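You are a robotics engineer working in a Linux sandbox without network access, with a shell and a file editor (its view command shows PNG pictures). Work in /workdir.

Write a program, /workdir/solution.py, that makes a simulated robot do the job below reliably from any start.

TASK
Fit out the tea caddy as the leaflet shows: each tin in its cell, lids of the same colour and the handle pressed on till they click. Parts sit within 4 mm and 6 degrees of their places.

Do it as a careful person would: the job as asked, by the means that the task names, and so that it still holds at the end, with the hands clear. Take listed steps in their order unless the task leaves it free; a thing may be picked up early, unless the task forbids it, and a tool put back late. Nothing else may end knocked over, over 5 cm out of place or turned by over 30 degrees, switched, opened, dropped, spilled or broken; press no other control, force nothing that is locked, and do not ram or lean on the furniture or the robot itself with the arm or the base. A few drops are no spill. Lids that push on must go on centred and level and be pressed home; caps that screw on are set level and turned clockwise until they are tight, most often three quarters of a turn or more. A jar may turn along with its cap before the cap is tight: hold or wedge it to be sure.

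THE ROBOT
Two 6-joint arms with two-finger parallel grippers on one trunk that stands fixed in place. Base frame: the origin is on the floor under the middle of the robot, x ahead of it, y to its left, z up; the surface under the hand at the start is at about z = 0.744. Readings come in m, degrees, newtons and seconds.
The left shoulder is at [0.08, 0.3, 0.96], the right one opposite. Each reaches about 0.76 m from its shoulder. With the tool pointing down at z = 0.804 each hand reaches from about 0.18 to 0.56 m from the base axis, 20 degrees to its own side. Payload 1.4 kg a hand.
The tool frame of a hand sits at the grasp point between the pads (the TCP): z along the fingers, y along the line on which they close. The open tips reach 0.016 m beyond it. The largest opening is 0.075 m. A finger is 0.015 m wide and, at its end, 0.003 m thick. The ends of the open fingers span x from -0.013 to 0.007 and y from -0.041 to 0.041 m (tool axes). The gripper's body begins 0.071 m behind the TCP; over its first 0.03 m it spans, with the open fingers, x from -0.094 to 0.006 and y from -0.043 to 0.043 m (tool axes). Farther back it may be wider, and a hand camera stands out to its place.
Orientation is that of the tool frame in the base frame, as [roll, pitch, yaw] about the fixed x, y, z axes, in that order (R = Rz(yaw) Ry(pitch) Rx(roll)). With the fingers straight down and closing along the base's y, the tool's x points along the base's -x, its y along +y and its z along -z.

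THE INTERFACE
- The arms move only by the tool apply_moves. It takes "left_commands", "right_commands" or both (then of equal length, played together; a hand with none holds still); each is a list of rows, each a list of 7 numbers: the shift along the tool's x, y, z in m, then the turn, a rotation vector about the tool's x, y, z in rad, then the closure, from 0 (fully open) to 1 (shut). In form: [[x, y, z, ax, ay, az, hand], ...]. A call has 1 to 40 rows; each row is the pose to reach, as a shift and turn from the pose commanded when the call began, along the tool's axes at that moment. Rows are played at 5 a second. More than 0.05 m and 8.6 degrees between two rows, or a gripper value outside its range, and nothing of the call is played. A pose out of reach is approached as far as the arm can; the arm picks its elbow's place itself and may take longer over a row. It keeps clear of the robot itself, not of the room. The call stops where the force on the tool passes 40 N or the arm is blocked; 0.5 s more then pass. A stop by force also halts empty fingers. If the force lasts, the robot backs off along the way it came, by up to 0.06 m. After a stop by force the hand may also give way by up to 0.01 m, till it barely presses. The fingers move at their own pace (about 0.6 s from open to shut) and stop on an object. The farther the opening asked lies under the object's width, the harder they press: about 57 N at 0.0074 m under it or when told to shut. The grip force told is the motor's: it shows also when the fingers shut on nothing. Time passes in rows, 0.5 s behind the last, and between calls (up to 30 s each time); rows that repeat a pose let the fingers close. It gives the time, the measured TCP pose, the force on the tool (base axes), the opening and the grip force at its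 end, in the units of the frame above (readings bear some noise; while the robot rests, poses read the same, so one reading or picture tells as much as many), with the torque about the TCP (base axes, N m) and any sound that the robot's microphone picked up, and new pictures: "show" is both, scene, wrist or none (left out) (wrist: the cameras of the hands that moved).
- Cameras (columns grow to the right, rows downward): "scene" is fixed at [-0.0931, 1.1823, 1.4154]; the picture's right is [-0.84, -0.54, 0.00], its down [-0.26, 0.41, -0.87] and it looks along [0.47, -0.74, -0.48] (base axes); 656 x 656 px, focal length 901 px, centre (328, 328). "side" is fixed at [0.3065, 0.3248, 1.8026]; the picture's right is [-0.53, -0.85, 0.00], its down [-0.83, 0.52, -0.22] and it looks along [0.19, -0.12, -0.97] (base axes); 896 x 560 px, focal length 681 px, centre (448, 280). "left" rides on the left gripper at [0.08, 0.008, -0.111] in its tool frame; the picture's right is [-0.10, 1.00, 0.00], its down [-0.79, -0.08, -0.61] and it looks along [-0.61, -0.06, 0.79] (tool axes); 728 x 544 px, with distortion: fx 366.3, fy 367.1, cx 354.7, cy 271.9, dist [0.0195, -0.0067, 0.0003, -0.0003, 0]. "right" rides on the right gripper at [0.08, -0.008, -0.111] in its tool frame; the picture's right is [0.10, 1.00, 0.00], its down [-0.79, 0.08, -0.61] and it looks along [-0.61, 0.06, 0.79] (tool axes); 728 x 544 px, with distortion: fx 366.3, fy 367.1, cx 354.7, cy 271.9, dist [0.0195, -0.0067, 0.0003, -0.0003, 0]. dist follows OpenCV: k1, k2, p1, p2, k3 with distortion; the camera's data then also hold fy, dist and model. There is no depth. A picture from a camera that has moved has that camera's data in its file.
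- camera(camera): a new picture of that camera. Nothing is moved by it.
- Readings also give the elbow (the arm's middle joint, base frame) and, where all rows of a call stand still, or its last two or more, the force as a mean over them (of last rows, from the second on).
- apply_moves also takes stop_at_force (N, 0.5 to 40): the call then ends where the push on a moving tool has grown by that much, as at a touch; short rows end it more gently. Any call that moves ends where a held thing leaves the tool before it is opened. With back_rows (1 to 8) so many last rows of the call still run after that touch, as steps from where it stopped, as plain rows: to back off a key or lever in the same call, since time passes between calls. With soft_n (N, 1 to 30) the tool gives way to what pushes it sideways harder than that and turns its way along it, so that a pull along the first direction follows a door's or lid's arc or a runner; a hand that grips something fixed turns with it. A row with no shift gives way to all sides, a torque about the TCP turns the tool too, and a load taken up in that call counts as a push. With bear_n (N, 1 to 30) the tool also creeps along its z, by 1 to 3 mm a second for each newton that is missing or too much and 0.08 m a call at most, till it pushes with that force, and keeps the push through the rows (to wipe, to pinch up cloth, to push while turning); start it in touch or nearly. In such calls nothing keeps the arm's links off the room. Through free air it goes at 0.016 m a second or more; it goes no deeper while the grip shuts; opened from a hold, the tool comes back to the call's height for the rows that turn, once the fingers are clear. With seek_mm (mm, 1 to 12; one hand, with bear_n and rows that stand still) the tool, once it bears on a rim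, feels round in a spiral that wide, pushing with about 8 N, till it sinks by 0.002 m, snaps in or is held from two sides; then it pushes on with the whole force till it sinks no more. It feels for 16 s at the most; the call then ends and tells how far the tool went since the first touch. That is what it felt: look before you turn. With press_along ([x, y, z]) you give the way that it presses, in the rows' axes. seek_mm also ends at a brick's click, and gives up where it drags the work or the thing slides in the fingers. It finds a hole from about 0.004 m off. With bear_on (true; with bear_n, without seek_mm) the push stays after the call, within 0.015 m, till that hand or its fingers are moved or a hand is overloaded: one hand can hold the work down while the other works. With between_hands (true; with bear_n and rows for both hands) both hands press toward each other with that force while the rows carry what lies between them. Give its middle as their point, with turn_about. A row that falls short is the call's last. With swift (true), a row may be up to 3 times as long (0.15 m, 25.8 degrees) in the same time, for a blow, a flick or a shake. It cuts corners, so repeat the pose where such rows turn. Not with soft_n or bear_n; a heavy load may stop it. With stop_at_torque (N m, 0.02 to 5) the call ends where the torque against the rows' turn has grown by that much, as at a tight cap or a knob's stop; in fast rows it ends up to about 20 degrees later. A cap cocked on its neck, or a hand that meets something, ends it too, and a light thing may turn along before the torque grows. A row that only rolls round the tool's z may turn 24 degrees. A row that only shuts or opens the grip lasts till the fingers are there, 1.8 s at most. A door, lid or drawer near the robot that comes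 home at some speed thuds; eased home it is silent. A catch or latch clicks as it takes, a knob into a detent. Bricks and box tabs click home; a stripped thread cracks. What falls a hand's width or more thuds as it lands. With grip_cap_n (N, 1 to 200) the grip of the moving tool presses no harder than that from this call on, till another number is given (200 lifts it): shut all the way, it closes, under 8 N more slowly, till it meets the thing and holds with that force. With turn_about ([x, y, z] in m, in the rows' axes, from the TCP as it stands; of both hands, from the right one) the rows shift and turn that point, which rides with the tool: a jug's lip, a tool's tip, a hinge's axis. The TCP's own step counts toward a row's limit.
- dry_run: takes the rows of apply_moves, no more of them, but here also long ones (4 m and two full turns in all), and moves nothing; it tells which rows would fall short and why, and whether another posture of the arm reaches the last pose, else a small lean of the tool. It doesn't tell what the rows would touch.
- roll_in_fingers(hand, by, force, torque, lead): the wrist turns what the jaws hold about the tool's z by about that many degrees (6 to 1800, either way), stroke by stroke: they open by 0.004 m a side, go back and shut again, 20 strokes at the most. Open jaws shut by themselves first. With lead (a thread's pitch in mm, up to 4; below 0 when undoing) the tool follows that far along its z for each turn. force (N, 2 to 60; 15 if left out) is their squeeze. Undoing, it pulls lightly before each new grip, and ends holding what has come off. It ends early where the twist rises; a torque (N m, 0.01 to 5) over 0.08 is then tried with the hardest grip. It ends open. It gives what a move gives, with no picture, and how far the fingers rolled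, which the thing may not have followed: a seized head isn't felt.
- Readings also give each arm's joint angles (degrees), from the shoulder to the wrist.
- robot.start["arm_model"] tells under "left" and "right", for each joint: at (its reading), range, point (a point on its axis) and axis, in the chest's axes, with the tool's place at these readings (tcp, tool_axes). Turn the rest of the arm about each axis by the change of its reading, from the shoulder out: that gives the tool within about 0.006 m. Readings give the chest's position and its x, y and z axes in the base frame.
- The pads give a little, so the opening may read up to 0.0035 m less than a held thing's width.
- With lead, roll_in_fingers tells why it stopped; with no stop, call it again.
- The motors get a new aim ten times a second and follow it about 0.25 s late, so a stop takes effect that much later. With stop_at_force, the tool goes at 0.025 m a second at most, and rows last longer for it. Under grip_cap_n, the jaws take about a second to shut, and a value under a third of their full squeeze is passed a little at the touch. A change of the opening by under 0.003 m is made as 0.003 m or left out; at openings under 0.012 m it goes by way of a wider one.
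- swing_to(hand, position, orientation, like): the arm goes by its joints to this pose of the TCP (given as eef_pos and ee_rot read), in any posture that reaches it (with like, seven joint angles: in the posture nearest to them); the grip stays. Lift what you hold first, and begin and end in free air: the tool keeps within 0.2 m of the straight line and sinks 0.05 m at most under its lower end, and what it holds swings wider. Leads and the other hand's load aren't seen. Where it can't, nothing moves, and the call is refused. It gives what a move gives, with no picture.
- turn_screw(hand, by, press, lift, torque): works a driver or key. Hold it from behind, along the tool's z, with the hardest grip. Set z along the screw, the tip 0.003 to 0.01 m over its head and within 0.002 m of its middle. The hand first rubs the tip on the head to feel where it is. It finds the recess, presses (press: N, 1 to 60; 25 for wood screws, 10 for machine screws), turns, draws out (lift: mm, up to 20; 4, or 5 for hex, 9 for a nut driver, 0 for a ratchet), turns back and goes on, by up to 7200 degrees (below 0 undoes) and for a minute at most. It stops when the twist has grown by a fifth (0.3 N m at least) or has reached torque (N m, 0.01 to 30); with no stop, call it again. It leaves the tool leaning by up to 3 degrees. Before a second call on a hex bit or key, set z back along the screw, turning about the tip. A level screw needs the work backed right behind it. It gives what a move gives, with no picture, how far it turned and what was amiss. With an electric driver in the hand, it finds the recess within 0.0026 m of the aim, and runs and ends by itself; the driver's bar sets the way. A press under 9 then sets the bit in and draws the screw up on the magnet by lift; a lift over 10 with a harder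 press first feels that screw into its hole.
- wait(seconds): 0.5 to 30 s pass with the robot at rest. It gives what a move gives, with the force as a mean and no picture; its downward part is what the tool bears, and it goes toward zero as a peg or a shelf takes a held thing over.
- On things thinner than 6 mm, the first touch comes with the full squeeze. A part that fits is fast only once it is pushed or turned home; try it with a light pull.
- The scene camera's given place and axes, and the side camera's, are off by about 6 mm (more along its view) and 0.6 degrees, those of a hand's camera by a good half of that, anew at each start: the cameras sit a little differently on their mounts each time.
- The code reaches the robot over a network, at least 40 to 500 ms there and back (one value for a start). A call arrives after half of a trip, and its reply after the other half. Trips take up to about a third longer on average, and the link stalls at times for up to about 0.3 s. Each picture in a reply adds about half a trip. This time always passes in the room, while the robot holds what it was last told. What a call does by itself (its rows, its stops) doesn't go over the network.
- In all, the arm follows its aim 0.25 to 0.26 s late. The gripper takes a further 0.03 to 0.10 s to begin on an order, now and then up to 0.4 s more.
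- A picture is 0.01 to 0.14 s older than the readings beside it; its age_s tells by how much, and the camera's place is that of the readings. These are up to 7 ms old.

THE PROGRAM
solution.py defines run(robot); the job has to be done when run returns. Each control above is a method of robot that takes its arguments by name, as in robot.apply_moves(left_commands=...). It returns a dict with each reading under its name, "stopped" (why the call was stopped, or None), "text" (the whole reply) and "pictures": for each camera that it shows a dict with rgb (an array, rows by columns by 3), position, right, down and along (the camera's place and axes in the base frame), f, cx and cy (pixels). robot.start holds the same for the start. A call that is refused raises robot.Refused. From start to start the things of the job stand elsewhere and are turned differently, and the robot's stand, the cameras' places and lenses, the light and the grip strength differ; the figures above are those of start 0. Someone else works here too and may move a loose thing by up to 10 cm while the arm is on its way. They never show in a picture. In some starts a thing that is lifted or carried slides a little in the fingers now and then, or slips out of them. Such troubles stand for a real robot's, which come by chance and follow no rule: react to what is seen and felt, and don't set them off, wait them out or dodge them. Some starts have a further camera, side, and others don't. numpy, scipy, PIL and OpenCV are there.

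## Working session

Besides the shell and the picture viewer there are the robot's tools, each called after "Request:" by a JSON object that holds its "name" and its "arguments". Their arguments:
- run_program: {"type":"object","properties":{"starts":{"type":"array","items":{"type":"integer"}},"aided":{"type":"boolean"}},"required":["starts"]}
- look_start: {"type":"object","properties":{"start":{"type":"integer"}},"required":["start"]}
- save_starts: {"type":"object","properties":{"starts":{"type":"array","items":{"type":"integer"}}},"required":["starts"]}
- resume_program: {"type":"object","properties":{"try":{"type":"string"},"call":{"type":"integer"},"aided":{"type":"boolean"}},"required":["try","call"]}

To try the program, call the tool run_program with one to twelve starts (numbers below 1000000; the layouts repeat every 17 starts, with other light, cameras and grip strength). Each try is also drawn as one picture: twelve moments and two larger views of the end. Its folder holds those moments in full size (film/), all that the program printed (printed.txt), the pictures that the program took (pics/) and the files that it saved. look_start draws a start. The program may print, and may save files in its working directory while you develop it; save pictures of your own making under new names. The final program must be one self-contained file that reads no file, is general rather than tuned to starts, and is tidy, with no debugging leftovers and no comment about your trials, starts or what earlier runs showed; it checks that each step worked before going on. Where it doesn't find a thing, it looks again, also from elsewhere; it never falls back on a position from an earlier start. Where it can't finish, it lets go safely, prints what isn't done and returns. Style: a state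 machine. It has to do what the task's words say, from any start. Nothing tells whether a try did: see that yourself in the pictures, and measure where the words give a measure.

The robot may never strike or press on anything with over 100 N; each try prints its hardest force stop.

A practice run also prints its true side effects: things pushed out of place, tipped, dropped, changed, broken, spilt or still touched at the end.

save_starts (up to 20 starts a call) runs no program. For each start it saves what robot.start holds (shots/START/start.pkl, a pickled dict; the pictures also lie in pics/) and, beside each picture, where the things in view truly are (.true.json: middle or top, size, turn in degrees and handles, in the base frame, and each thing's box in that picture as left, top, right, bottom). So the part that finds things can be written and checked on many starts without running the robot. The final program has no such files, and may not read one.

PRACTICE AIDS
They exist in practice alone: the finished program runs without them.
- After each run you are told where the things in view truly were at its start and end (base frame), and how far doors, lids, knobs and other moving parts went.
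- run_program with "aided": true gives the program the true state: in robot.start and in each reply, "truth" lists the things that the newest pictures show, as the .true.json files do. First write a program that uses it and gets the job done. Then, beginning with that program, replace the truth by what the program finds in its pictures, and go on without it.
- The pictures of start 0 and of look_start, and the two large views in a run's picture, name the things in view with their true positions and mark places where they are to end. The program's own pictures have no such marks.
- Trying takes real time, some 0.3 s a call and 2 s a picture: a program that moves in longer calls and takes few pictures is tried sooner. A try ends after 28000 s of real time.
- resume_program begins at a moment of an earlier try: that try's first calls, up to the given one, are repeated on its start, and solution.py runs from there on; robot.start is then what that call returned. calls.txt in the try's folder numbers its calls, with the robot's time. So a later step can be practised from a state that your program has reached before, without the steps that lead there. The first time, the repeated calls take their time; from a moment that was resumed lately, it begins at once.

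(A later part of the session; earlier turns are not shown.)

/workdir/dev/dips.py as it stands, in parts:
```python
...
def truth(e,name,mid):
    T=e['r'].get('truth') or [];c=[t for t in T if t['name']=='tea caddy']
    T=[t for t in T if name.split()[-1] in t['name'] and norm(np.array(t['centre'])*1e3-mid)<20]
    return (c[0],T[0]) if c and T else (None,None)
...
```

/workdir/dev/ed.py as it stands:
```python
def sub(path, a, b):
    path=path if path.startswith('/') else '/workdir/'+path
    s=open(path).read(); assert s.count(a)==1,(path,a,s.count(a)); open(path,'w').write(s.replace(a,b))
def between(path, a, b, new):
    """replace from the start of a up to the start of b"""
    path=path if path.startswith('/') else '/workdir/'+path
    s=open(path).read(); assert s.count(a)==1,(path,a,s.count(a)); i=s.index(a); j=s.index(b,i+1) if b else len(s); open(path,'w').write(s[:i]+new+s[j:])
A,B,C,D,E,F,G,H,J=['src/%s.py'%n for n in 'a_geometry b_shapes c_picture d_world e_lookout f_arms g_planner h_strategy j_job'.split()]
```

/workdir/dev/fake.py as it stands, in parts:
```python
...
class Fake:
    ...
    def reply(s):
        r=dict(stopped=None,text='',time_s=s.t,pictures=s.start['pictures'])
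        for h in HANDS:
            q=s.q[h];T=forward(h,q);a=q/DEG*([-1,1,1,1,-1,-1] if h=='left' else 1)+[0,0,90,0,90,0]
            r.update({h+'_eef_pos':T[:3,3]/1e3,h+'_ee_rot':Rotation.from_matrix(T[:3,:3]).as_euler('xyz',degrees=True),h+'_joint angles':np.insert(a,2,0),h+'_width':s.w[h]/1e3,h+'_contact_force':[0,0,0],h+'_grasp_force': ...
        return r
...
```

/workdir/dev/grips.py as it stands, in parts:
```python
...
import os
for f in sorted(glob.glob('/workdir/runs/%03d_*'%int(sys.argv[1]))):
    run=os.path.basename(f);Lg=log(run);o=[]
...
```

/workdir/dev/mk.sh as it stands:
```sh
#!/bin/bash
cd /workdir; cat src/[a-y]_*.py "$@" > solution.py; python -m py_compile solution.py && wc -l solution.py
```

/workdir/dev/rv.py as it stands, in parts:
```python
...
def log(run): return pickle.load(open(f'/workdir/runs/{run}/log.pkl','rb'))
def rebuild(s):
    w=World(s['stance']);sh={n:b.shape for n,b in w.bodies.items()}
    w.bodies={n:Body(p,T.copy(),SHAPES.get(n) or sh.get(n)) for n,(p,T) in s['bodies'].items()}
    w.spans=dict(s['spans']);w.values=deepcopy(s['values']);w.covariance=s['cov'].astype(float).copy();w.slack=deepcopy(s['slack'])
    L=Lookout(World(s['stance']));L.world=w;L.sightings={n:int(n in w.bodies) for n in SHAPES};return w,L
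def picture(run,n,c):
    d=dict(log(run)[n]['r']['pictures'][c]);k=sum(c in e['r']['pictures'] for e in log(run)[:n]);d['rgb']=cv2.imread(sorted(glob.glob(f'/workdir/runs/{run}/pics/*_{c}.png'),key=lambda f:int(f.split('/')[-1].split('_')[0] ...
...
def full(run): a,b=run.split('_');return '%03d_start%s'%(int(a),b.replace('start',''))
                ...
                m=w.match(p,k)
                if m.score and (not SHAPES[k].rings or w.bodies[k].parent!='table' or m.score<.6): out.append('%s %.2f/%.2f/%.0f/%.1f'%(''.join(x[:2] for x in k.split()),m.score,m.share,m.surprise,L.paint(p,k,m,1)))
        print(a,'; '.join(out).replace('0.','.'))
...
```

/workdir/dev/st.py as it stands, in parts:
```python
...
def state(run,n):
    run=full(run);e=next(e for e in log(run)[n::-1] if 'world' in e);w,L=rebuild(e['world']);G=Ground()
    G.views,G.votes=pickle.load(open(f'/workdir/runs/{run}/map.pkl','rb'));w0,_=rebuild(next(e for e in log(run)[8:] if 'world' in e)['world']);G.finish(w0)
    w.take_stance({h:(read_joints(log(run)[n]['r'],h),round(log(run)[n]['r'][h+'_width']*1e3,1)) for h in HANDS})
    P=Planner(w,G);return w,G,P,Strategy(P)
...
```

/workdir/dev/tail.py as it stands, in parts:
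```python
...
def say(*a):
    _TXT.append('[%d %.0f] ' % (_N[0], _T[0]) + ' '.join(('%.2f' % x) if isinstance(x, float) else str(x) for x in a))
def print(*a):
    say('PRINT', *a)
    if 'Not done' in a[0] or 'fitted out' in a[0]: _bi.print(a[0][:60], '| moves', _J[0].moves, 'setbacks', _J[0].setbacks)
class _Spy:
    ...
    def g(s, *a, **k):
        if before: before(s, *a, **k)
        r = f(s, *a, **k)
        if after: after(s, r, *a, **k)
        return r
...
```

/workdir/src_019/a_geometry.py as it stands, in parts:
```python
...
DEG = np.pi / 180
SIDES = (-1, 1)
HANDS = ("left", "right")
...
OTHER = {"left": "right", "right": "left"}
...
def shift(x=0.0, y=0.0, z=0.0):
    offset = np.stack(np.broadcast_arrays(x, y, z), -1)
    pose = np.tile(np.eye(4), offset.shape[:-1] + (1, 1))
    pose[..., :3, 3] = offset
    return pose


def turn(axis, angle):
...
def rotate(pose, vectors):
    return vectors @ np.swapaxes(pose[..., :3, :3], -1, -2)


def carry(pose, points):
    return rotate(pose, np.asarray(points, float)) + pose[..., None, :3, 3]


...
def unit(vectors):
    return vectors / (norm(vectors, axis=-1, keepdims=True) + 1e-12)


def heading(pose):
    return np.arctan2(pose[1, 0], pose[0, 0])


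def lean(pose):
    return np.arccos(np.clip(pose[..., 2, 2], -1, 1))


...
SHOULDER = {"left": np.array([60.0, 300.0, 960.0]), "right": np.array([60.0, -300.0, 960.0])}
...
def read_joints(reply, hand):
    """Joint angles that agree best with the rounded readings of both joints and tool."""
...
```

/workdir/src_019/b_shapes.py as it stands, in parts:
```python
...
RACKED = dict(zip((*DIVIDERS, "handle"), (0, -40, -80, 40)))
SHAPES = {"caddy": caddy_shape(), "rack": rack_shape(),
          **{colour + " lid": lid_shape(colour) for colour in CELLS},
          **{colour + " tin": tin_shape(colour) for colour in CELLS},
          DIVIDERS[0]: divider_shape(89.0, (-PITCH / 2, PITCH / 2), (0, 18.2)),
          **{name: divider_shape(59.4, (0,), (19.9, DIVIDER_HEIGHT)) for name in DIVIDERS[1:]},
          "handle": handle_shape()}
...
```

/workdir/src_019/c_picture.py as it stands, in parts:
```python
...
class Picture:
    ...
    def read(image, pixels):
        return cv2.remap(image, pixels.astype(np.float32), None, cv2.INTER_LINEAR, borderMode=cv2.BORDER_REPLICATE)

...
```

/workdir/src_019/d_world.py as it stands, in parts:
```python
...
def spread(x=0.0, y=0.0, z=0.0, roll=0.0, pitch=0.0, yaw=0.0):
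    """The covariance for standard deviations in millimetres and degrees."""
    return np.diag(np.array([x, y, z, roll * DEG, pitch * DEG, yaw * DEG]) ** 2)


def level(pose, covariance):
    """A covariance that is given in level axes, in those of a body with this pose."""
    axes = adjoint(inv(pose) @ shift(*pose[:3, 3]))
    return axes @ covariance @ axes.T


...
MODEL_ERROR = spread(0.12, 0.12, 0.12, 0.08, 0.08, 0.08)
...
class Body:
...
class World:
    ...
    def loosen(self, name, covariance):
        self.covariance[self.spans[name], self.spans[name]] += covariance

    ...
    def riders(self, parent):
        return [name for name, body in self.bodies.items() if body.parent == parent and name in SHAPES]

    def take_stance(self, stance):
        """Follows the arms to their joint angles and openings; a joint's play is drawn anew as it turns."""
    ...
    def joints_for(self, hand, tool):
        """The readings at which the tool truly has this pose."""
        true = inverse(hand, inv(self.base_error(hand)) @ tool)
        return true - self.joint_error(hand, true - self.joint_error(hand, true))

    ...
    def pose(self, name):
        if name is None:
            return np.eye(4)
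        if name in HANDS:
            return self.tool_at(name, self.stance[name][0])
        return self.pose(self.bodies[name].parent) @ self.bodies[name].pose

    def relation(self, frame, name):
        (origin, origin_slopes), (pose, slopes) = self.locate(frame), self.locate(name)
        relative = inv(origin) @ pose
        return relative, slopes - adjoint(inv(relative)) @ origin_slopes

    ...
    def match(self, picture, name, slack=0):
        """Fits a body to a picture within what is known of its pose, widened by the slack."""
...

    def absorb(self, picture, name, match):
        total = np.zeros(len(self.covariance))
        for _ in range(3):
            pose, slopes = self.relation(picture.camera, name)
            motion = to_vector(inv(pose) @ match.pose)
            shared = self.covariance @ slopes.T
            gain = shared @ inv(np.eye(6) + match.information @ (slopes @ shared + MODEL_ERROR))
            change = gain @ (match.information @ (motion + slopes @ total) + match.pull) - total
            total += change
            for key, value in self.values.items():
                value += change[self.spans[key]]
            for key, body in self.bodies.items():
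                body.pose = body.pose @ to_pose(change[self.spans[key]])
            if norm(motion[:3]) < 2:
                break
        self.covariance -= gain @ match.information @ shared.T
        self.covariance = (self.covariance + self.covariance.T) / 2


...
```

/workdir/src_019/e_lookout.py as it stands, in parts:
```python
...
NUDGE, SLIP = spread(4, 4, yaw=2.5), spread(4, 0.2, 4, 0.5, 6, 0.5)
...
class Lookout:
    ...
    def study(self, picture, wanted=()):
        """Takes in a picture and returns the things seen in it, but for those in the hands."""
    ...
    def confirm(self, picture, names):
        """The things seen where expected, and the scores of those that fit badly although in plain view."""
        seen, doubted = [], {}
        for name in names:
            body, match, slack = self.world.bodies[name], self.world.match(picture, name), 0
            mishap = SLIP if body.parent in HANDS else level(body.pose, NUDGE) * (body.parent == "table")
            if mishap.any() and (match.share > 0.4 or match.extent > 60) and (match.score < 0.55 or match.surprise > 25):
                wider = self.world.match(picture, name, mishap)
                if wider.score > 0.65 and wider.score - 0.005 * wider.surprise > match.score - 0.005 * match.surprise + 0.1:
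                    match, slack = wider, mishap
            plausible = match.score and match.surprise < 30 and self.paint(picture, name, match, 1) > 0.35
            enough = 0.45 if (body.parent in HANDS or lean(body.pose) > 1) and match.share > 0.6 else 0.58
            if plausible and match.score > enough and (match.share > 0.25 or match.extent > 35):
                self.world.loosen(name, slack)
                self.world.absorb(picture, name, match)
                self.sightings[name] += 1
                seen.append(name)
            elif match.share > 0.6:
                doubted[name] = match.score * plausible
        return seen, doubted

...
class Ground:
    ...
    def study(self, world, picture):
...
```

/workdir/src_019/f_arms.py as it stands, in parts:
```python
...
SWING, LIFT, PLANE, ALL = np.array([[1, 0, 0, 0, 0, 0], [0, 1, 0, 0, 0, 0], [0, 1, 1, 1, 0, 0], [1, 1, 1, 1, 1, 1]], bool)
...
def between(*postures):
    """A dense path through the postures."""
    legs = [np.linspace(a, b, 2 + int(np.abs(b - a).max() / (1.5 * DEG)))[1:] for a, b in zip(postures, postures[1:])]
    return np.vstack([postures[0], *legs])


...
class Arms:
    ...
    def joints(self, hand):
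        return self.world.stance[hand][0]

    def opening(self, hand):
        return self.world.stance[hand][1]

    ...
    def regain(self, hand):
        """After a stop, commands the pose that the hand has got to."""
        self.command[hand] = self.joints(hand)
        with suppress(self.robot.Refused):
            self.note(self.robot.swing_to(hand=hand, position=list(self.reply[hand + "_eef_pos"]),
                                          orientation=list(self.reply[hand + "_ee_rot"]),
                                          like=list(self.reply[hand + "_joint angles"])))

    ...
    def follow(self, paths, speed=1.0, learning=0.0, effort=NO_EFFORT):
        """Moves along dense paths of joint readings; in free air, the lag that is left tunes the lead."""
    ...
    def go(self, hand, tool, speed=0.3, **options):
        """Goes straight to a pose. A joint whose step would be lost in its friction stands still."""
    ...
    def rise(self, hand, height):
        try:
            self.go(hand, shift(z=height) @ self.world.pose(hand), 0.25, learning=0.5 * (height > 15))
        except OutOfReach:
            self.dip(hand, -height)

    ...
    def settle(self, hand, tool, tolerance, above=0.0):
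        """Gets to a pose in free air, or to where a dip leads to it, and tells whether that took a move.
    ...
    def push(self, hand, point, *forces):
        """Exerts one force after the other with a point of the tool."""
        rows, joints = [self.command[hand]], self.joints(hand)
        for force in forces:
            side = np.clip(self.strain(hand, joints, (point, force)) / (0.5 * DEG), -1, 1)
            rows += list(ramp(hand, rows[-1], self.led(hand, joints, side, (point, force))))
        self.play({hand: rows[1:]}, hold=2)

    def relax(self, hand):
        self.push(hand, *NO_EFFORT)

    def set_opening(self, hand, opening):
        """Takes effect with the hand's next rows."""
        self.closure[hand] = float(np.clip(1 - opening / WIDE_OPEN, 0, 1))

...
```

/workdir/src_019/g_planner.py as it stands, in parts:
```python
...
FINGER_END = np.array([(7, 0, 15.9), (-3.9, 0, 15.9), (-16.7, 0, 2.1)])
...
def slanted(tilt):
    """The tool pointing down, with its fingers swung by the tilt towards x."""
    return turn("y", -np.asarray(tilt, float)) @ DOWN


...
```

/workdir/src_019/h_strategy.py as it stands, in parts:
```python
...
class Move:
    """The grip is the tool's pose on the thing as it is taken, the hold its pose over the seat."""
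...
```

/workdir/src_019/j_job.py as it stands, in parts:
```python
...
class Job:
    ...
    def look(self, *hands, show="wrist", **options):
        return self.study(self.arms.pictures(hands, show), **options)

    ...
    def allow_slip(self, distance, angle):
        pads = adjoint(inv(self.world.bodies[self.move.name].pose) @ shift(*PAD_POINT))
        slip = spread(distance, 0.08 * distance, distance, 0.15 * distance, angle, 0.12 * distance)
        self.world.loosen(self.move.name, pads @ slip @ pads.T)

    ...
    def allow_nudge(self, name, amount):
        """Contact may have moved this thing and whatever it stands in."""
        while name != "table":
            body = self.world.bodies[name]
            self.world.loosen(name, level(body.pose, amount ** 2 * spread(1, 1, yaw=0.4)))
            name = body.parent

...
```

```bash
cd /workdir && cat dev/st.py | head -30; head -12 dev/lib.py; cat dev/plan.py | head -60
```

```text
"""helpers: strategy/planner from a logged world; top view drawing"""
import sys; sys.path.insert(0,'/workdir/dev')
from rv import *
def state(run,n):
    run=full(run);e=next(e for e in log(run)[n::-1] if 'world' in e);w,L=rebuild(e['world']);G=Ground()
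    G.views,G.votes=pickle.load(open(f'/workdir/runs/{run}/map.pkl','rb'));w0,_=rebuild(next(e for e in log(run)[8:] if 'world' in e)['world']);G.finish(w0)
    w.take_stance({h:(read_joints(log(run)[n]['r'],h),round(log(run)[n]['r'][h+'_width']*1e3,1)) for h in HANDS})
    P=Planner(w,G);return w,G,P,Strategy(P)
def top(w,G,z=0.9):
    im=np.full((int(700*z),int(1100*z),3),255,np.uint8);px=lambda p:np.c_[(550-p[:,1])*z,(900-p[:,0])*z].astype(np.int32)
    for c,r,h in zip(px(G.cells),G.reaches.ravel(),G.heights.ravel()):
        if r or h: cv2.circle(im,tuple(c),4,(200,200,255) if h else (225,225,225),-1)
    col=dict(green=(0,160,0),red=(0,0,220),yellow=(0,200,220),blue=(220,80,0),orange=(0,130,255),purple=(160,0,160))
    for n in SHAPES:
        if n in w.bodies:
            pts=px(carry(w.pose(n),np.vstack(SHAPES[n].solids)));cv2.drawContours(im,[cv2.convexHull(pts)],0,col.get(n.split()[0],(0,0,0)),-1 if 'tin' in n else 2)
    return im
import glob,sys,pickle,time
sys.path.insert(0,'/workdir/dev')
import util
from util import things,mont
for _f in sorted(glob.glob('/workdir/src/[a-y]_*.py')): exec(compile(open(_f).read(),_f,'exec'))
np.set_printoptions(precision=2,suppress=True,linewidth=200)
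def stance_of(r): return {h:(read_joints(r,h),r[h+'_width']*1e3) for h in HANDS}
def load(path,tags=None):
    out=[];truth={}
    for k,(tag,qc,r) in enumerate(pickle.load(open(path+'/log.pkl','rb'))):
        for t in r.get('truth') or []: truth.setdefault((t['name'],) if 'short' not in t['name'] else (t['name'],tuple(np.round(t['centre'],2))),t)
        if tags and tag not in tags or 'left_width' not in r: continue
"""strategy alone, moves applied by teleport"""
import sys; sys.path.insert(0,'/workdir/dev')
from lib import *
import os
def setup(i):
    w=World({h:(REST[h],8) for h in HANDS});L=Lookout(w);G=Ground()
    th=util.things(i);z=np.mean([t['foot_top_z'][0] for t in th if ' tin' in t['name']])*1e3
    w.put('table',None,shift(z=z),spread())
    for t in th:
        n={'tea caddy':'caddy','long divider':'rack'}.get(t['name']) or (t['name'].split()[0]+(' lid' if 'lid' in t['name'] else ' tin'))
        if n in ON_TABLE: L.place(w,n,shift(*np.array(t['centre'][:2])*1e3)@turn('z',t['yaw']*DEG*(n in('caddy','rack'))),spread())
    f='/workdir/maps/%d.pkl'%i
    if os.path.exists(f): G.views,G.votes=pickle.load(open(f,'rb'))
    else:
        G.views+=5;G.votes+=5*(G.cells[:,0]>min(w.pose(n)[0,3] for n in w.riders('table'))-45)
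    G.finish(w);return w,G
def sh(n): return ''.join(x[:1] if i==0 else x[0].upper() for i,x in enumerate(n.split()))
def plan(i):
    w,G=setup(i);S=Strategy(Planner(w,G));todo=[n for s in STEPS for n in s];out=[];t0=time.time()
    if any(n not in w.bodies for n in ON_TABLE): return '%d incomplete truth'%i
    home=w.bodies['rack'].pose
    while len(out)<45:
        m=S.next_move(todo) if todo else S.restoring('rack',home)
        if not m:
            if not todo:
                if norm((w.bodies['rack'].pose-home)[:3,3])>40: out.append('FAIL-restore')
                break
            n=todo.pop(0);out.append('FAIL-'+sh(n));w.put(n,S.seats[n].parent,S.seats[n].pose,spread());continue
        d=norm((m.seat.pose-w.bodies[m.name].pose)[:2,3]);tilt=np.arccos(-m.grip[2,2])/DEG
        if m.seat.parent=='table': out.append('[%s %s%.0f d%.0f]'%(m.name if ' ' not in m.name else sh(m.name)+'~'*m.handling.slides+'^'*(m.handling is NIPPING),m.hand[0],tilt,d))
        else: out.append('%s:%s%.0f(%.0f)'%(sh(m.name),m.hand[0],tilt,m.cost) if m.cost>5 else '.');todo.remove(m.name)
        w.put(m.name,m.seat.parent,m.seat.pose if not SHAPES[m.name].rings else shift(*m.seat.pose[:3,3]),spread())
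    return '%d %.0fs '%(i,time.time()-t0)+' '.join(out).replace(' .','.')
if __name__=='__main__':
    from multiprocessing import Pool
    with Pool(2) as p:
        for r in p.imap(plan,[int(a) for a in sys.argv[1:]]): print(r,flush=True)
```

```bash
cd /workdir && cat > dev/res.py <<'E'
"""res.py run call script : build a solution that restores the job's state at a look call; the script defines test(job)"""
import sys; sys.path.insert(0,'/workdir/dev')
from st import *
import base64,zlib,os
run,n=sys.argv[1],int(sys.argv[2]); e=log(full(run))[n]; assert 'world' in e
w,G,P,S=state(run,n)
def plain(x):
    if isinstance(x,np.ndarray): return ('@',x.tolist())
    if isinstance(x,dict): return {k:plain(v) for k,v in x.items()}
    if isinstance(x,(tuple,list)): return [plain(v) for v in x]
    return x
blob=base64.b64encode(zlib.compress(pickle.dumps(plain(dict(w=e['world'],reaches=G.reaches,heights=G.heights,bias=e['bias'],fric=e['fric'])))))
open('/tmp/res_tail.py','w').write('''
import base64 as _b64, zlib as _zl
def _un(x):
    if isinstance(x, tuple): return np.array(x[1])
    if isinstance(x, dict): return {k: _un(v) for k, v in x.items()}
    return [_un(v) for v in x] if isinstance(x, list) else x
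def main(job):
    d = _un(_pk.loads(_zl.decompress(_b64.b64decode(%r)))); s = d['w']; w = job.world; sh = {n: b.shape for n, b in w.bodies.items()}
    w.bodies = {n: Body(p, T, SHAPES.get(n) or sh.get(n)) for n, (p, T) in s['bodies'].items()}
    w.spans, w.values, w.covariance, w.slack = s['spans'], s['values'], s['cov'], s['slack']
    job.lookout.sightings = {n: 2 * (n in w.bodies) for n in SHAPES}; job.ground.reaches, job.ground.heights = d['reaches'], d['heights']
    job.todo = [n for n in job.todo if w.bodies[n].parent in ('table', 'rack', *HANDS)]
    for h in HANDS: job.arms.set_opening(h, 0 if w.riders(h) else job.arms.opening(h)); job.arms.regain(h)
    job.look(*HANDS)
    test(job)
'''%blob+open(sys.argv[3]).read())
os.system('dev/mk.sh dev/tail.py /tmp/res_tail.py')
E
cat > /tmp/t.py <<'E'
def test(job):
    A, w, h, name = job.arms, job.world, 'right', 'orange lid'
    true = lambda: next(np.array(t['centre']) * 1e3 for t in A.reply['truth'] if t['name'] == 'orange tin lid')
    for roll, tilt, N, op in ((-90, 55, 4, 14), (-90, 55, 9, 14), (-90, 55, 1.5, 14), (-90, 65, 4, 14), (-70, 60, 4, 14), (-50, 60, 4, 0), (-105, 60, 4, 14), (0, 50, 4, 14), (50, 60, 4, 0), (70, 60, 4, 14), (90, 55, 4, 14), (105, 60, 4, 14)):
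        def tool(z):
            p = w.pose(name)[:3, 3]; b = np.arctan2(*(p - SHOULDER[h])[1::-1])
            T = turn('z', b) @ slanted(tilt * DEG) @ turn('z', roll * DEG)
            P = carry(T, np.vstack([FINGER_END + (0, s * (op / 2 + 2.9), 0) for s in SIDES])); low = P[P[:, 2] < P[:, 2].min() + 0.1].mean(0)
            return shift(*(p + (0, 0, 14 + z) - low)) @ T, b
        A.set_opening(h, op)
        A.follow({h: between(A.joints(h), w.joints_for(h, tool(40)[0]))}, 0.7); w.loosen(name, spread(8, 8)); job.look(h, wanted=[name])
        A.settle(h, tool(12)[0], 2); T, b = tool(0); A.go(h, T); res = []
        A.push(h, FINGER_END[0], (0, 0, -N))
        for d in ((-12, 0), (0, 0), (0, -12), (0, 0)):
            l0, f0 = true(), carry(w.pose(h), FINGER_END)[0]; G = shift(*rotate(turn('z', b), np.r_[d, 0.])) @ T
            way = unit((carry(G, FINGER_END)[0] - f0) * (1, 1, 0))
            A.go(h, G, 0.2, effort=(FINGER_END[0], 0.6 * N * way - (0, 0, N)))
            res.append('%s/%s' % (rotate(turn('z', -b), true() - l0)[:2].round(), rotate(turn('z', -b), carry(w.pose(h), FINGER_END)[0] - f0)[:2].round()))
        A.relax(h); A.rise(h, 40); say('RES', roll, tilt, N, op, *res)
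        w.loosen(name, spread(8, 8)); job.look(h, wanted=[name])
E
export OMP_NUM_THREADS=1; python dev/res.py 19_30 580 /tmp/t.py
```

```text
2251 solution.py
```

Request:
{"name": "resume_program", "arguments": {"try": "019_start30", "call": 580, "aided": true}}

```text
start 30: the program ran to its end; ended at 1758 s after 151 calls; force stops 0; side effects: none; picture: runs/023_start30/film.png
truly, at the start (base frame, m): tea caddy middle [0.518, 0.064, 0.772], turned -81.0 degrees; long divider middle [0.665, -0.228, 0.774], turned -80.0 degrees; short divider middle [0.586, -0.241, 0.774], turned -80.0 degrees; short divider middle [0.625, -0.235, 0.774], turned -80.0 degrees; green tea tin middle [0.342, 0.371, 0.785], turned 126.0 degrees; red tea tin middle [0.623, 0.452, 0.785], turned 149.0 degrees; yellow tea tin middle [0.555, 0.253, 0.785], turned -113.0 degrees; blue tea tin middle [0.423, 0.265, 0.785], turned -40.0 degrees; orange tea tin middle [0.541, 0.417, 0.785], turned 160.0 degrees; purple tea tin middle [0.673, 0.189, 0.785], turned 11.0 degrees; green tin lid middle [0.369, -0.033, 0.757], turned -88.0 degrees; red tin lid middle [0.379, 0.078, 0.757], turned 144.0 degrees; yellow tin lid middle [0.497, -0.255, 0.757], turned -70.0 degrees; blue tin lid middle [0.396, -0.111, 0.757], turned -172.0 degrees; orange tin lid middle [0.798, -0.206, 0.757], turned 178.0 degrees; purple tin lid middle [0.336, 0.227, 0.757], turned -127.0 degrees
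truly, at the end (base frame, m): tea caddy middle [0.449, 0.006, 0.772], turned -93.0 degrees; long divider middle [0.449, 0.006, 0.775], turned 87.0 degrees; short divider middle [0.45, 0.036, 0.775], turned -3.0 degrees; short divider middle [0.448, -0.023, 0.775], turned -3.0 degrees; green tea tin middle [0.482, 0.066, 0.791], turned -176.0 degrees; red tea tin middle [0.476, 0.006, 0.791], turned 68.0 degrees; yellow tea tin middle [0.474, -0.054, 0.791], turned -155.0 degrees; blue tea tin middle [0.42, 0.068, 0.791], turned -102.0 degrees; orange tea tin middle [0.418, 0.009, 0.791], turned -83.0 degrees; purple tea tin middle [0.415, -0.049, 0.791], turned -36.0 degrees; green tin lid middle [0.482, 0.066, 0.825], turned -131.0 degrees; red tin lid middle [0.476, 0.006, 0.825], turned -82.0 degrees; yellow tin lid middle [0.474, -0.054, 0.825], turned 37.0 degrees; blue tin lid middle [0.42, 0.068, 0.825], turned 56.0 degrees; orange tin lid middle [0.724, -0.062, 0.757], turned 163.0 degrees; purple tin lid middle [0.415, -0.049, 0.825], turned 111.0 degrees
```

```bash
cd /workdir && grep -E "RES|Error|line" runs/023_start30/log.txt | sed -E 's/ +/ /g; s/\[ /[/g; s/\.([] ])/\1/g'
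```

```text
[15 1489] RES -90 55 4 14 [-14 -2]/[-15 -2] [14 2]/[14 4] [1 -21]/[-1 -24] [2 29]/[2 35]
[27 1512] RES -90 55 9 14 [-16 -3]/[-17 -5] [17 4]/[21 6] [-3 -19]/[-7 -30] [3 19]/[7 42]
[39 1534] RES -90 55 1.50 14 [-10 -2]/[-11 -1] [7 0]/[11 1] [1 -12]/[-1 -17] [1 12]/[0 17]
[51 1556] RES -90 65 4 14 [-14 -1]/[-14 0] [13 -0]/[13 -0] [1 -18]/[-0 -20] [2 17]/[1 29]
[63 1579] RES -70 60 4 14 [-14 -2]/[-14 -2] [14 3]/[14 4] [0 -21]/[-2 -23] [0 19]/[0 25]
[75 1602] RES -50 60 4 0 [-1 0]/[-15 -3] [1 -0]/[17 5] [0 -3]/[-2 -27] [-1 5]/[2 42]
[88 1631] RES -105 60 4 14 [-13 -1]/[-13 -2] [13 1]/[14 2] [-2 -20]/[-3 -24] [2 21]/[1 28]
[100 1658] RES 0 50 4 14 [0 0]/[-22 -2] [0 0]/[23 -3] [0 0]/[-8 -25] [-1 2]/[0 46]
[113 1686] RES 50 60 4 0 [0 0]/[-15 2] [0 0]/[16 -3] [-0 -2]/[-2 -28] [9 41]/[-8 45]
[125 1708] RES 70 60 4 14 [-13 -1]/[-14 -2] [13 -1]/[12 -0] [-1 -11]/[1 -19] [0 24]/[-2 29]
[138 1735] RES 90 55 4 14 [-13 1]/[-13 1] [15 -1]/[13 -1] [-1 -21]/[-1 -24] [0 26]/[-2 32]
[150 1757] RES 105 60 4 14 [-13 3]/[-14 4] [15 -4]/[16 -5] [-0 -17]/[-1 -19] [-1 26]/[-2 32]
```

```bash
cd /workdir && export OMP_NUM_THREADS=1 && cat > dev/dv.py <<'E'
"""dv.py run from to: estimate and truth of the held divider at each look"""
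import sys; sys.path.insert(0,'/workdir/dev')
from dips import *
run=full(sys.argv[1]);Lg=log(run);txt=open('/workdir/runs/%s/log.txt'%run).read().split('\n');prev=''
for l in txt:
    m=re.match(r'\[(\d+) \d+\] +(\w+) ?(.*)',l)
    if not m or not int(sys.argv[2])<=int(m[1])<=int(sys.argv[3]): continue
    if m[2]=='look':
        e=Lg[int(m[1])];name=next((k for k,p in e['parents'].items() if p in HANDS and k in SHAPES),None);g=re.findall(r'\[([^\]]*)\]',m[3])
        if name and g:
            c,t=truth(e,name,carry(e['poses'][name],[SHAPES[name].middle])[0]);s=''
            if c: s='true %s t%.0f caddy %s'%((rotate(turn('z',-c['yaw']*DEG),(np.array(t['centre'])-c['centre'])*1e3)+(0,0,-3)).round(),t['tilt'],np.array(c['centre'][:2])*1e3)
            print(m[1],prev,m[3].split('[')[0],np.array(g[0].split(),float),s)
        prev=''
    elif m[2] in('dip','go','push','LOWER','PRINT'): prev+=m[2]+(m[3].split(']')[0].split()[-1] if m[2]=='push' else '')+' '
E
for a in "19_10 196 222" "19_14 270 290" "19_30 118 142"; do echo $a; python dev/dv.py $a; done | sed -E 's/ +/ /g; s/\[ /[/g; s/\.([] ])/\1/g'; grep -hE "MOVE (first|second)" runs/019_start{10,14,30}/log.txt; cat dev/zv.py | head -8
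```

```text
19_10 196 222
203 lr ca ra seSD 9 [3.4 2.8 44.9 3.4 2.6 44.4] true [28 -1 51] t4 caddy [430 67]
205 dip lr ca ra seSD 9 [1.2 -0.5 36.1 1.1 -0.8 34 ] true [31 -3 41] t5 caddy [430 67]
207 push-3 lr ca ra seSD 9 [-0.5 0.2 27.5 -0.5 0 24.2] true [29 -5 33] t6 caddy [429 63]
209 LOWER go lr ca ra seSD 9 [-0.3 0.3 27.5 -0.3 0.3 25.6] true [29 -6 33] t5 caddy [429 63]
211 push-2 lr ca ra seSD 9 [-3.4 0.3 27.5 -3.7 0.1 18.9] true [30 -8 30] t8 caddy [428 63]
213 push-5 lr ca ra seSD 9 [-4.4 0.2 27.9 -6.2 2.6 7.1] true [29 -6 25] t14 caddy [421 64]
215 push-9.5 lr ca ra seSD 9 [-5.1 0.4 30.1 -9 2.6 -0.3] true [29 -6 22] t17 caddy [421 64]
217 push-16.2 lr ca ra seSD 9 [-5 0.6 30.8 -9.1 2.9 -0.2] true [29 -5 21] t17 caddy [421 64]
222 PRINT go lr ca ra seSD 8 [3.7 1.5 42.9 3.7 2.3 44.2] true [29 -2 49] t4 caddy [421 64]
19_14 270 290
274 lr ca ra seSD 14 [1.9 0 39.7 1.9 -0.3 41.2] true [30 -2 44] t2 caddy [488 2]
277 lr ca ra seSD 14 [1.8 0.9 42.1 1.8 0.8 43.8] true [29 -2 47] t2 caddy [488 2]
279 dip lr ca ra seSD 14 [-1 -0.9 33.9 -1 -0.9 34.1] true [31 -5 38] t3 caddy [488 2]
281 LOWER go lr ca ra seSD 14 [-2.8 0.2 30.7 -2.8 0.2 28.6] true [30 -7 34] t4 caddy [488 2]
283 go lr ca ra seSD 12 [-3.4 0.2 32.1 -4.2 0.3 18.7] true [30 -6 30] t9 caddy [488 2]
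285 push-2 lr ca ra seSD 12 [-3.4 -0.3 32.2 -4.5 1.5 15.5] true [29 -6 29] t10 caddy [483 0]
287 push-5 lr ca ra seSD 12 [-4 -0.7 33.2 -7.1 2.1 6.3] true [29 -5 24] t14 caddy [477 -3]
289 push-9.5 lr ca ra seSD 12 [-8 -1.2 40.2 -13.5 2 4.8] true [29 -5 22] t17 caddy [477 -3]
19_30 118 142
125 lr ca ra fiSD 12 [0.5 0 51 0.5 0.2 48.1] true [31 -0 48] t2 caddy [477 22]
129 lr ca ra fiSD 12 [1.3 1.8 35.8 1.2 1.8 40.3] true [29 1 43] t2 caddy [477 22]
136 lr ca ra fiSD 12 [1.3 0.5 42.2 1.3 0.6 42.4] true [30 1 48] t1 caddy [477 22]
[122 365] == MOVE first short divider right -> caddy cost 2.4 tilt 30 from [ 521. -160.] to [449. 103.]
[170 505] == MOVE second short divider right -> caddy cost 1.6 tilt 10 from [ 481. -152.] to [422.  38.]
[480 1358] == MOVE second short divider right -> caddy cost 1.5 tilt 3 from [ 475. -156.] to [395.  28.]
[196 614] == MOVE first short divider right -> caddy cost 2.1 tilt 20 from [ 523. -230.] to [499.  35.]
[253 761] == MOVE second short divider right -> caddy cost 1.9 tilt 20 from [ 490. -208.] to [491. -29.]
[105 275] == MOVE first short divider right -> caddy cost 1.8 tilt 15 from [ 497. -258.] to [475.  -9.]
[180 474] == MOVE second short divider right -> caddy cost 2.0 tilt 20 from [ 457. -264.] to [460.  40.]
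"""zv.py run:call:cam[:name[:flag]] ... zoomed overlay about a thing (default: the held one); flag n = no overlay, 0 = before study"""
import sys; sys.path.insert(0,'/workdir/dev')
from rv import *
ims=[];N=len(sys.argv)-1;W,Hh=(640,430) if N<5 else (480,330)
for a in sys.argv[1:]:
    run,n,c,nm,o=(a.split(':')+['',''])[:5];run=full(run);n=next(e['n'] for e in log(run)[int(n):] if 'world' in e);w,L=rebuild(log(run)[n]['world'])
    name=next(k for k in SHAPES if k in w.bodies and (''.join(x[:2] for x in k.split())==nm if nm else w.bodies[k].parent in HANDS))
    hand=w.bodies[name].parent;p=picture(run,n,{'h':hand,'o':OTHER.get(hand),**CAM}[c]);m=w.match(p,name)
```

```bash
cd /workdir && export OMP_NUM_THREADS=1 && python dev/zv.py 19_10:203:o 19_10:203:h 19_14:277:o 19_14:277:h; for a in "19_10 170 200" "19_14 253 273" "19_30 137 160"; do echo $a; python dev/dv.py $a; done | sed -E 's/ +/ /g; s/\[ /[/g; s/\.([] ])/\1/g'
```

```text
19_10:203:o 203 0.24/0.88/16; 19_10:203:h 203 0.94/0.48/1; 19_14:277:o 277 0.77/0.90/46; 19_14:277:h 277 0.73/0.58/1; 19_10 170 200
180 go go lr ca ra seSD 10 [-0.8 -2.2 38.1 -1.5 -3.3 51.4] true [34 -2 48] t0 caddy [430 67]
183 lr ca ra seSD 9 [2.3 0.6 39.9 2.3 0.6 37.1] true [35 -5 43] t7 caddy [430 67]
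188 lr ca ra seSD 9 [-4.9 -4.5 39.6 -5 -5.1 38.7] true [35 -7 44] t5 caddy [430 67]
193 lr ca ra seSD 9 [-1.3 -0.9 40.1 -1.3 -1 38.6] true [31 -4 45] t5 caddy [430 67]
19_14 253 273
264 go go lr ca ra seSD 14 [2 0.2 44.9 1.9 -0.3 49.7] true [30 -2 50] t0 caddy [488 2]
19_30 137 160
144 lr ca ra fiSD 11 [-2.3 -1.4 40.3 -2.3 -1.1 38.9] true [31 -2 45] t1 caddy [477 22]
146 dip lr ca ra fiSD 12 [-5.4 -4.6 33.4 -5.4 -4.7 33.7] true [34 -6 38] t2 caddy [477 22]
148 LOWER go lr ca ra fiSD 12 [1 -0.3 30.6 1 -0.7 32.3] true [31 -2 35] t2 caddy [477 22]
150 push-2 lr ca ra fiSD 11 [-4.2 -0.1 32 -4.5 0.4 22.7] true [30 -2 31] t7 caddy [470 17]
152 push-5 lr ca ra fiSD 11 [-7.2 -0.7 40 -11.6 -0.2 7.9] true [29 -4 23] t16 caddy [461 12]
154 push-9.5 lr ca ra fiSD 11 [-8.1 -0.7 40.3 -13.4 -0.2 4.9] true [29 -5 22] t17 caddy [461 12]
156 push-16.2 lr ca ra fiSD 11 [-8 -0.8 40.3 -13.4 -0.2 4.9] true [29 -5 22] t17 caddy [461 12]
```

View /workdir/v/a.png

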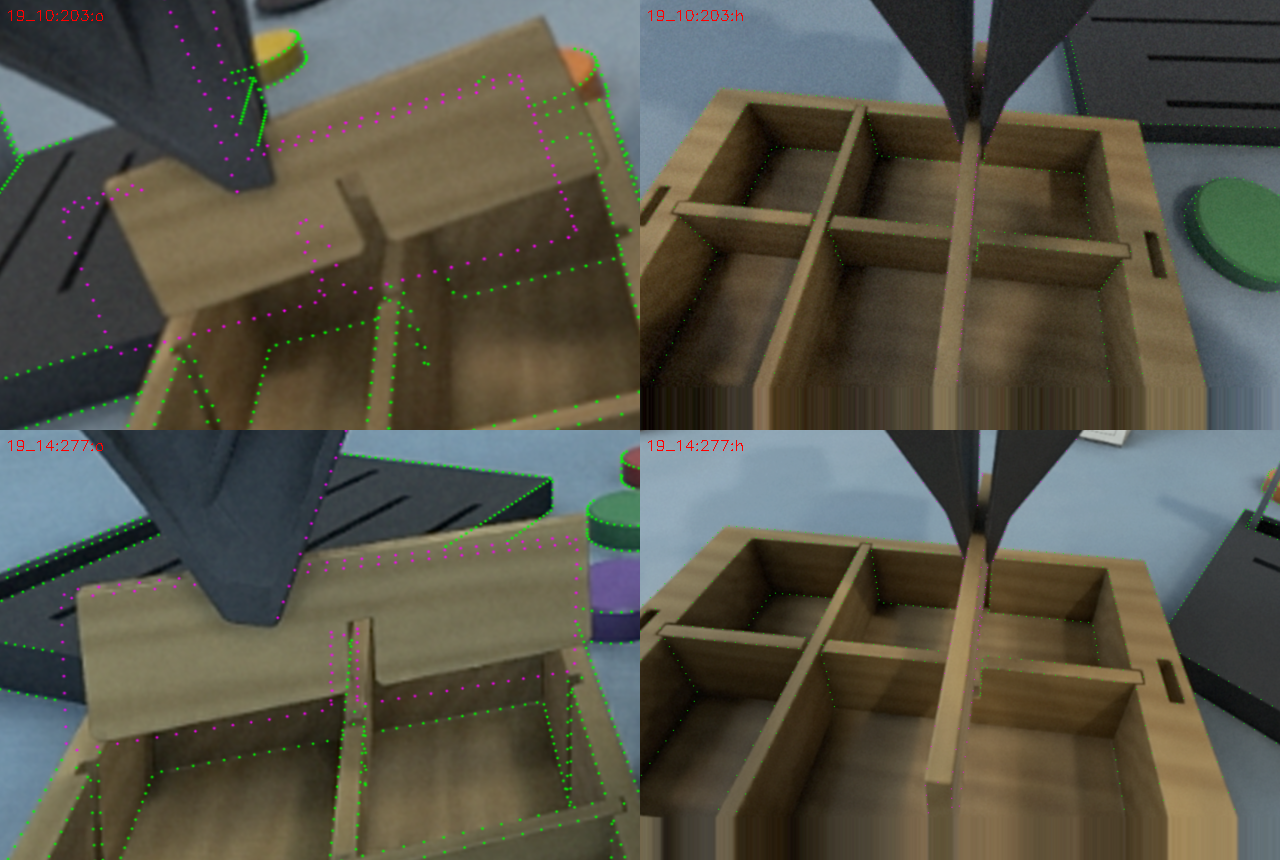

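```bash
cd /workdir && cat dev/replay.py
```

```text
"""replay.py run n0 count : redo the looks, compare the held thing's place in the caddy with the truth"""
import sys; sys.path.insert(0,'/workdir/dev')
from rv import *
def true_in_caddy(e,w,name):
    T=e['r'].get('truth') or [];c=[t for t in T if t['name']=='tea caddy']
    mid=carry(w.pose(name),[SHAPES[name].middle])[0]
    T=[t for t in T if name.split()[-1] in t['name'] and norm(np.array(t['centre'])*1e3-mid)<20]
    if not c or not T: return np.full(4,np.nan)
    d=(np.array(T[0]['centre'])-c[0]['centre'])*1e3;yaw=c[0]['yaw']*DEG
    if np.cos(yaw-heading(w.pose('caddy')))<0: yaw+=np.pi
    t=rotate(turn('z',-yaw),d)+(0,0,22);R=w.relation('caddy',name)[0]
    return np.r_[carry(R,[SHAPES[name].middle])[0]-t,lean(R)/DEG-T[0]['tilt']]
def replay(run,n0,count,verbose=False):
    Lg=log(run);n0=next(e['n'] for e in Lg[n0:] if 'world' in e and any(p in HANDS and k in SHAPES for k,(p,_) in e['world']['bodies'].items()))
    w,L=rebuild(Lg[n0]['world']);hand=next(h for h in HANDS if w.riders(h));name=w.riders(hand)[0];out=[];held=[]
    pads=adjoint(inv(w.bodies[name].pose)@shift(*PAD_POINT))
    for e in Lg[n0:]:
        if e['parents'].get(name)!=hand or len(out)>=count: break
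        w.take_stance({h:(read_joints(e['r'],h),round(e['r'][h+'_width']*1e3,1)) for h in HANDS})
        if 'world' in e:
            touch=Lg[e['n']-1]['by'] in('dip','go','g')
            w.loosen(name,pads@spread(.3,.02,.3,.04,2.5 if touch else .4,.04)@pads.T)
            if touch: w.loosen('caddy',.5*spread(1,1,yaw=.4))
            for c in (OTHER[hand],hand):
                if c in e['r']['pictures']: L.study(picture(run,e['n'],c))
            out.append(true_in_caddy(e,w,name));P=w.bodies[name].pose;held.append([*inv(P)[[0,2],3],np.arctan2(P[0,2],-P[2,2])/DEG])
            if verbose: print(e['n'],out[-1],np.array(held[-1]))
    out=np.array(out);return '%s@%d %s n%d err %s sd %s steps %s'%(run[9:],n0,name[:9],len(out),np.nanmean(out,0),np.nanstd(out,0),np.median(abs(np.diff(held,axis=0)),0))
def job(a):
    run,n0,c=a.split(':');return replay(full(run),int(n0),int(c),len(sys.argv)==2)
if __name__=='__main__':
    from multiprocessing import Pool
    import warnings;warnings.simplefilter('ignore')
    for r in Pool(2).imap(job,sys.argv[1:]): print(r,flush=True)
```

```bash
cd /workdir && export OMP_NUM_THREADS=1 && cat > dev/replay.py <<'E'
"""replay.py run:n0:count ... | all RUN count : redo the looks, compare the held thing's place in the caddy with the truth"""
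import sys; sys.path.insert(0,'/workdir/dev')
from rv import *
import re
np.set_printoptions(precision=1)
def true_in_caddy(e,w,name):
    T=e['r'].get('truth') or [];c=[t for t in T if t['name']=='tea caddy']
    mid=carry(w.pose(name),[SHAPES[name].middle])[0]
    T=[t for t in T if name.split()[-1] in t['name'] and norm(np.array(t['centre'])*1e3-mid)<22]
    if not c or not T: return np.full(4,np.nan)
    d=(np.array(T[0]['centre'])-c[0]['centre'])*1e3;yaw=c[0]['yaw']*DEG
    if np.cos(yaw-heading(w.pose('caddy')))<0: yaw+=np.pi
    t=rotate(turn('z',-yaw),d)+(0,0,22);R=w.relation('caddy',name)[0]
    return np.r_[carry(R,[SHAPES[name].middle])[0]-t,lean(R)/DEG-T[0]['tilt']]
def replay(run,n0,count,verbose=False):
    Lg=log(run);n0=next(e['n'] for e in Lg[n0:] if 'world' in e and any(p in HANDS and k in SHAPES for k,(p,_) in e['world']['bodies'].items()))
    w,L=rebuild(Lg[n0]['world']);hand=next(h for h in HANDS if w.riders(h));name=w.riders(hand)[0];out=[];sc=[]
    J=Job.__new__(Job);J.world,J.lookout,J.lenses,J.move=w,L,{},Move(name,hand,None,None,None,None,0)
    for e in Lg[n0:]:
        if e['parents'].get(name)!=hand or len(out)>=count: break
        w.take_stance({h:(read_joints(e['r'],h),round(e['r'][h+'_width']*1e3,1)) for h in HANDS})
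        if 'world' in e:
            w.slack=deepcopy(e['world']['slack']);touch=Lg[e['n']-1]['by'] in('dip','go','g')
            J.allow_slip(.3,2.5 if touch else .4)
            if touch: J.allow_nudge('caddy',.7)
            pics=[picture(run,e['n'],c) for c in (OTHER[hand],hand) if c in e['r']['pictures']]
            if verbose: ms=[w.match(p,name) for p in pics]
            J.study(pics);out.append(true_in_caddy(e,w,name));m=w.match(pics[0],name);sc.append(m.score)
            if verbose: print(e['n'],out[-1],['%.2f/%.2f/%.0f'%(m.score,m.share,m.surprise) for m in ms+[m]])
    out=np.array(out);return '%s@%d %s n%d'%(run[9:],n0,name[:3],len(out)),out,min(sc)
def job(a):
    run,n0,c=a.split(':');return replay(full(run),int(n0),int(c),sys.argv[1]!='all')
if __name__=='__main__':
    from multiprocessing import Pool
    import warnings;warnings.simplefilter('ignore')
    args=sys.argv[1:]
    if args[0]=='all':
        args=['%s_%s:%s:%s'%(args[1],r.split('start')[1],m[1],args[2]) for r in sorted(glob.glob('/workdir/runs/%03d_*'%int(args[1]))) for m in re.finditer(r'\[(\d+) \d+\] == MOVE [a-z ]*divider[^=]*?LIFT',open(r+'/log.txt').read())]
    E=[]
    for t,o,s in Pool(2 if sys.argv[1]=='all' else 1).imap(job,args):
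        E.append(o)
        if np.nanmax(np.abs(o))>1.8 or s<.55: print(t,'max',np.nanmax(np.abs(o),0),'mean',np.nanmean(o,0),'score %.2f'%s,flush=True)
    print(len(E),'rms',np.sqrt(np.nanmean(np.vstack(E)**2,0)).round(2).tolist())
E
time python dev/replay.py all 19 6
```

```text
10@71 lon n6 max [2.4 0.7 0.4 0.5] mean [ 2.1  0.3 -0.1  0.3] score 0.64
10@180 sec n6 max [5.4 6.3 6.  6.9] mean [-1.4  2.2 -3.9 -3.8] score 0.18
14@208 fir n6 max [1.1 0.6 2.2 1.8] mean [ 0.5 -0.1  1.2 -0.8] score 0.50
14@264 sec n6 max [0.5 4.  4.9 2.8] mean [-0.3  3.4 -4.  -1.3] score 0.24
15@108 sec n6 max [0.8 0.8 0.9 0.4] mean [ 0.2 -0.5 -0.2 -0.2] score 0.55
23@46 lon n6 max [0.7 0.9 1.1 0.6] mean [-0.3  0.6 -0.6  0.2] score 0.54
30@116 fir n6 max [1.6 2.8 5.8 1.3] mean [ 0.7 -0.2 -3.9 -0.6] score 0.74
33@19 lon n6 max [3.8 0.6 0.8 1.6] mean [-0.5  0.1  0.2  0.3] score 0.60
33@62 fir n6 max [0.8 0.4 0.7 0.6] mean [0.1 0.1 0.3 0. ] score 0.53
33@94 sec n6 max [0.6 0.5 0.5 0.7] mean [ 0.4  0.2  0.3 -0. ] score 0.51
7@139 fir n6 max [1.  2.4 3.8 0.9] mean [-0.6  0.8  0.1 -0.2] score 0.73
37 rms [0.74, 0.98, 1.41, 0.96]
real	0m58.480s
user	1m51.126s
sys	0m2.962s
```

```bash
cd /workdir && export OMP_NUM_THREADS=1 && python - <<'E'
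import sys; sys.path.insert(0,'dev')
from ed import *
sub(D,'''    def absorb(self, picture, name, match):
        total = np.zeros(len(self.covariance))''','''    def absorb(self, picture, name, match, blur=0):
        """Takes in a match, but not what it tells of motions within the blur."""
        total = np.zeros(len(self.covariance))''')
sub(D,"(slopes @ shared + MODEL_ERROR))","(slopes @ shared + MODEL_ERROR + blur))")
sub(E,'''            mishap = SLIP if body.parent in HANDS else level(body.pose, NUDGE) * (body.parent == "table")
''','''            edge_on = name in RACKED and body.parent == picture.hand
            mishap = SLIP * (not edge_on) if body.parent in HANDS else level(body.pose, NUDGE) * (body.parent == "table")
''')
sub(E,'''                self.world.absorb(picture, name, match)
                self.sightings[name] += 1''','''                self.world.absorb(picture, name, match, 4 * SLIP * edge_on)
                self.sightings[name] += 1''')
E
python dev/replay.py all 19 6; python dev/replay.py 19_10:180:5 19_30:116:5 19_14:264:3
```

```text
10@71 lon n6 max [2.4 0.7 0.4 0.7] mean [ 2.2  0.3 -0.1  0.3] score 0.64
10@180 sec n6 max [4.8 5.7 2.  1.4] mean [-0.9 -0.5  1.7 -0.3] score 0.35
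14@264 sec n6 max [0.3 2.7 4.6 7.5] mean [-0.1  1.1 -1.9 -2.1] score 0.70
15@108 sec n6 max [0.9 0.9 0.7 0.6] mean [ 0.1 -0.6 -0.1 -0.2] score 0.54
23@46 lon n6 max [0.6 0.8 1.2 0.8] mean [-0.3  0.5 -0.7  0.2] score 0.54
23@91 fir n6 max [0.9 0.9 0.6 0.6] mean [-0.2 -0.2 -0.1 -0.5] score 0.55
33@94 sec n6 max [0.7 0.6 0.5 0.7] mean [0.5 0.2 0.3 0.1] score 0.52
7@139 fir n6 max [1.  2.4 3.8 0.6] mean [-0.5  0.7  0.1  0. ] score 0.74
37 rms [0.65, 0.74, 0.75, 0.82]
10@180 sec n5 max [4.8 5.7 2.  0.8] mean [-1.1 -0.3  1.7 -0.1] score 0.35
3 rms [1.36, 1.96, 1.27, 0.59]
```

```bash
cd /workdir && export OMP_NUM_THREADS=1 && sed -i "s/for m in ms+\[m\]\])/for m in ms+[m]],flush=True)/" dev/replay.py && python dev/replay.py 19_10:180:6 19_14:264:6 19_7:139:6 19_10:71:2; python dev/zv.py 19_10:180:o::0 19_10:183:o::0 19_10:71:o 19_33:94:o
```

```text
180 [-0.4 -2.5  1.6  0.8] ['0.64/0.88/9', '0.92/0.50/33', '0.65/0.88/1']
183 [-4.8  5.7  1.7 -0.5] ['0.37/0.88/4', '0.73/0.48/32', '0.40/0.88/8']
188 [ 0.1 -1.3  2.   0.1] ['0.41/0.90/4', '0.73/0.48/31', '0.35/0.89/5']
193 [ 0.  -1.9  1.7 -0.4] ['0.41/0.88/12', '0.70/0.48/28', '0.40/0.89/9']
203 [-0.3 -1.8  1.4 -0.5] ['0.40/0.88/5', '0.71/0.50/23', '0.40/0.88/7']
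205 [-0.2 -1.4  1.9 -1.3] ['0.40/0.88/5', '0.88/0.49/24', '0.40/0.88/8']
10@180 sec n6 max [4.8 5.7 2.  1.3] mean [-0.9 -0.5  1.7 -0.3] score 0.35
264 [-0.1  0.1 -0.4  0.2] ['0.77/0.90/2', '0.67/0.56/7', '0.77/0.89/3']
274 [-0.1  0.4 -1.  -0.5] ['0.77/0.90/2', '0.72/0.57/6', '0.77/0.90/2']
277 [ 0.   0.3 -1.5 -0.9] ['0.74/0.90/2', '0.71/0.57/5', '0.75/0.90/2']
279 [-0.3  1.  -1.6 -1.5] ['0.79/0.90/4', '0.73/0.56/5', '0.78/0.87/3']
281 [ 0.1  1.6 -2.3 -2.3] ['0.79/0.85/3', '0.68/0.57/5', '0.77/0.87/3']
283 [-0.1  2.7 -4.7 -7.4] ['0.69/0.87/7', '0.64/0.56/5', '0.69/0.86/7']
14@264 sec n6 max [0.3 2.7 4.7 7.4] mean [-0.1  1.  -1.9 -2.1] score 0.69
139 [-0.3  0.1  0.3 -0.4] ['0.75/0.70/7', '0.79/0.56/14', '0.74/0.71/0']
146 [-0.   1.1  0.4  0.6] ['0.79/0.70/5', '0.67/0.59/1', '0.78/0.69/1']
156 [-1.   0.6  1.   0.3] ['0.72/0.72/3', '0.75/0.59/2', '0.76/0.72/1']
166 [-0.8  0.3  2.1 -0.1] ['0.77/0.66/4', '0.67/0.59/2', '0.76/0.68/1']
176 [-0.8  2.4 -3.8 -0.6] ['0.74/0.71/24', '0.69/0.60/5', '0.78/0.71/1']
178 [-0.  -0.   0.8  0.1] ['0.76/0.61/10', '0.72/0.57/3', '0.76/0.65/0']
7@139 fir n6 max [1.  2.4 3.8 0.6] mean [-0.5  0.7  0.1  0. ] score 0.74
71 [2.4 0.2 0.1 0.3] ['0.65/0.92/4', '0.71/0.45/3', '0.65/0.92/1']
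79 [ 1.8  0.4  0.1 -0.3] ['0.69/0.92/4', '0.58/0.44/2', '0.70/0.92/1']
10@71 lon n2 max [2.4 0.4 0.1 0.3] mean [2.1 0.3 0.1 0. ] score 0.65
4 rms [1.31, 1.84, 1.89, 1.84]
19_10:180:o::0 180 0.64/0.88/9; 19_10:183:o::0 183 0.39/0.88/36; 19_10:71:o 71 0.65/0.92/4; 19_33:94:o 94 0.70/0.89/1; 
```

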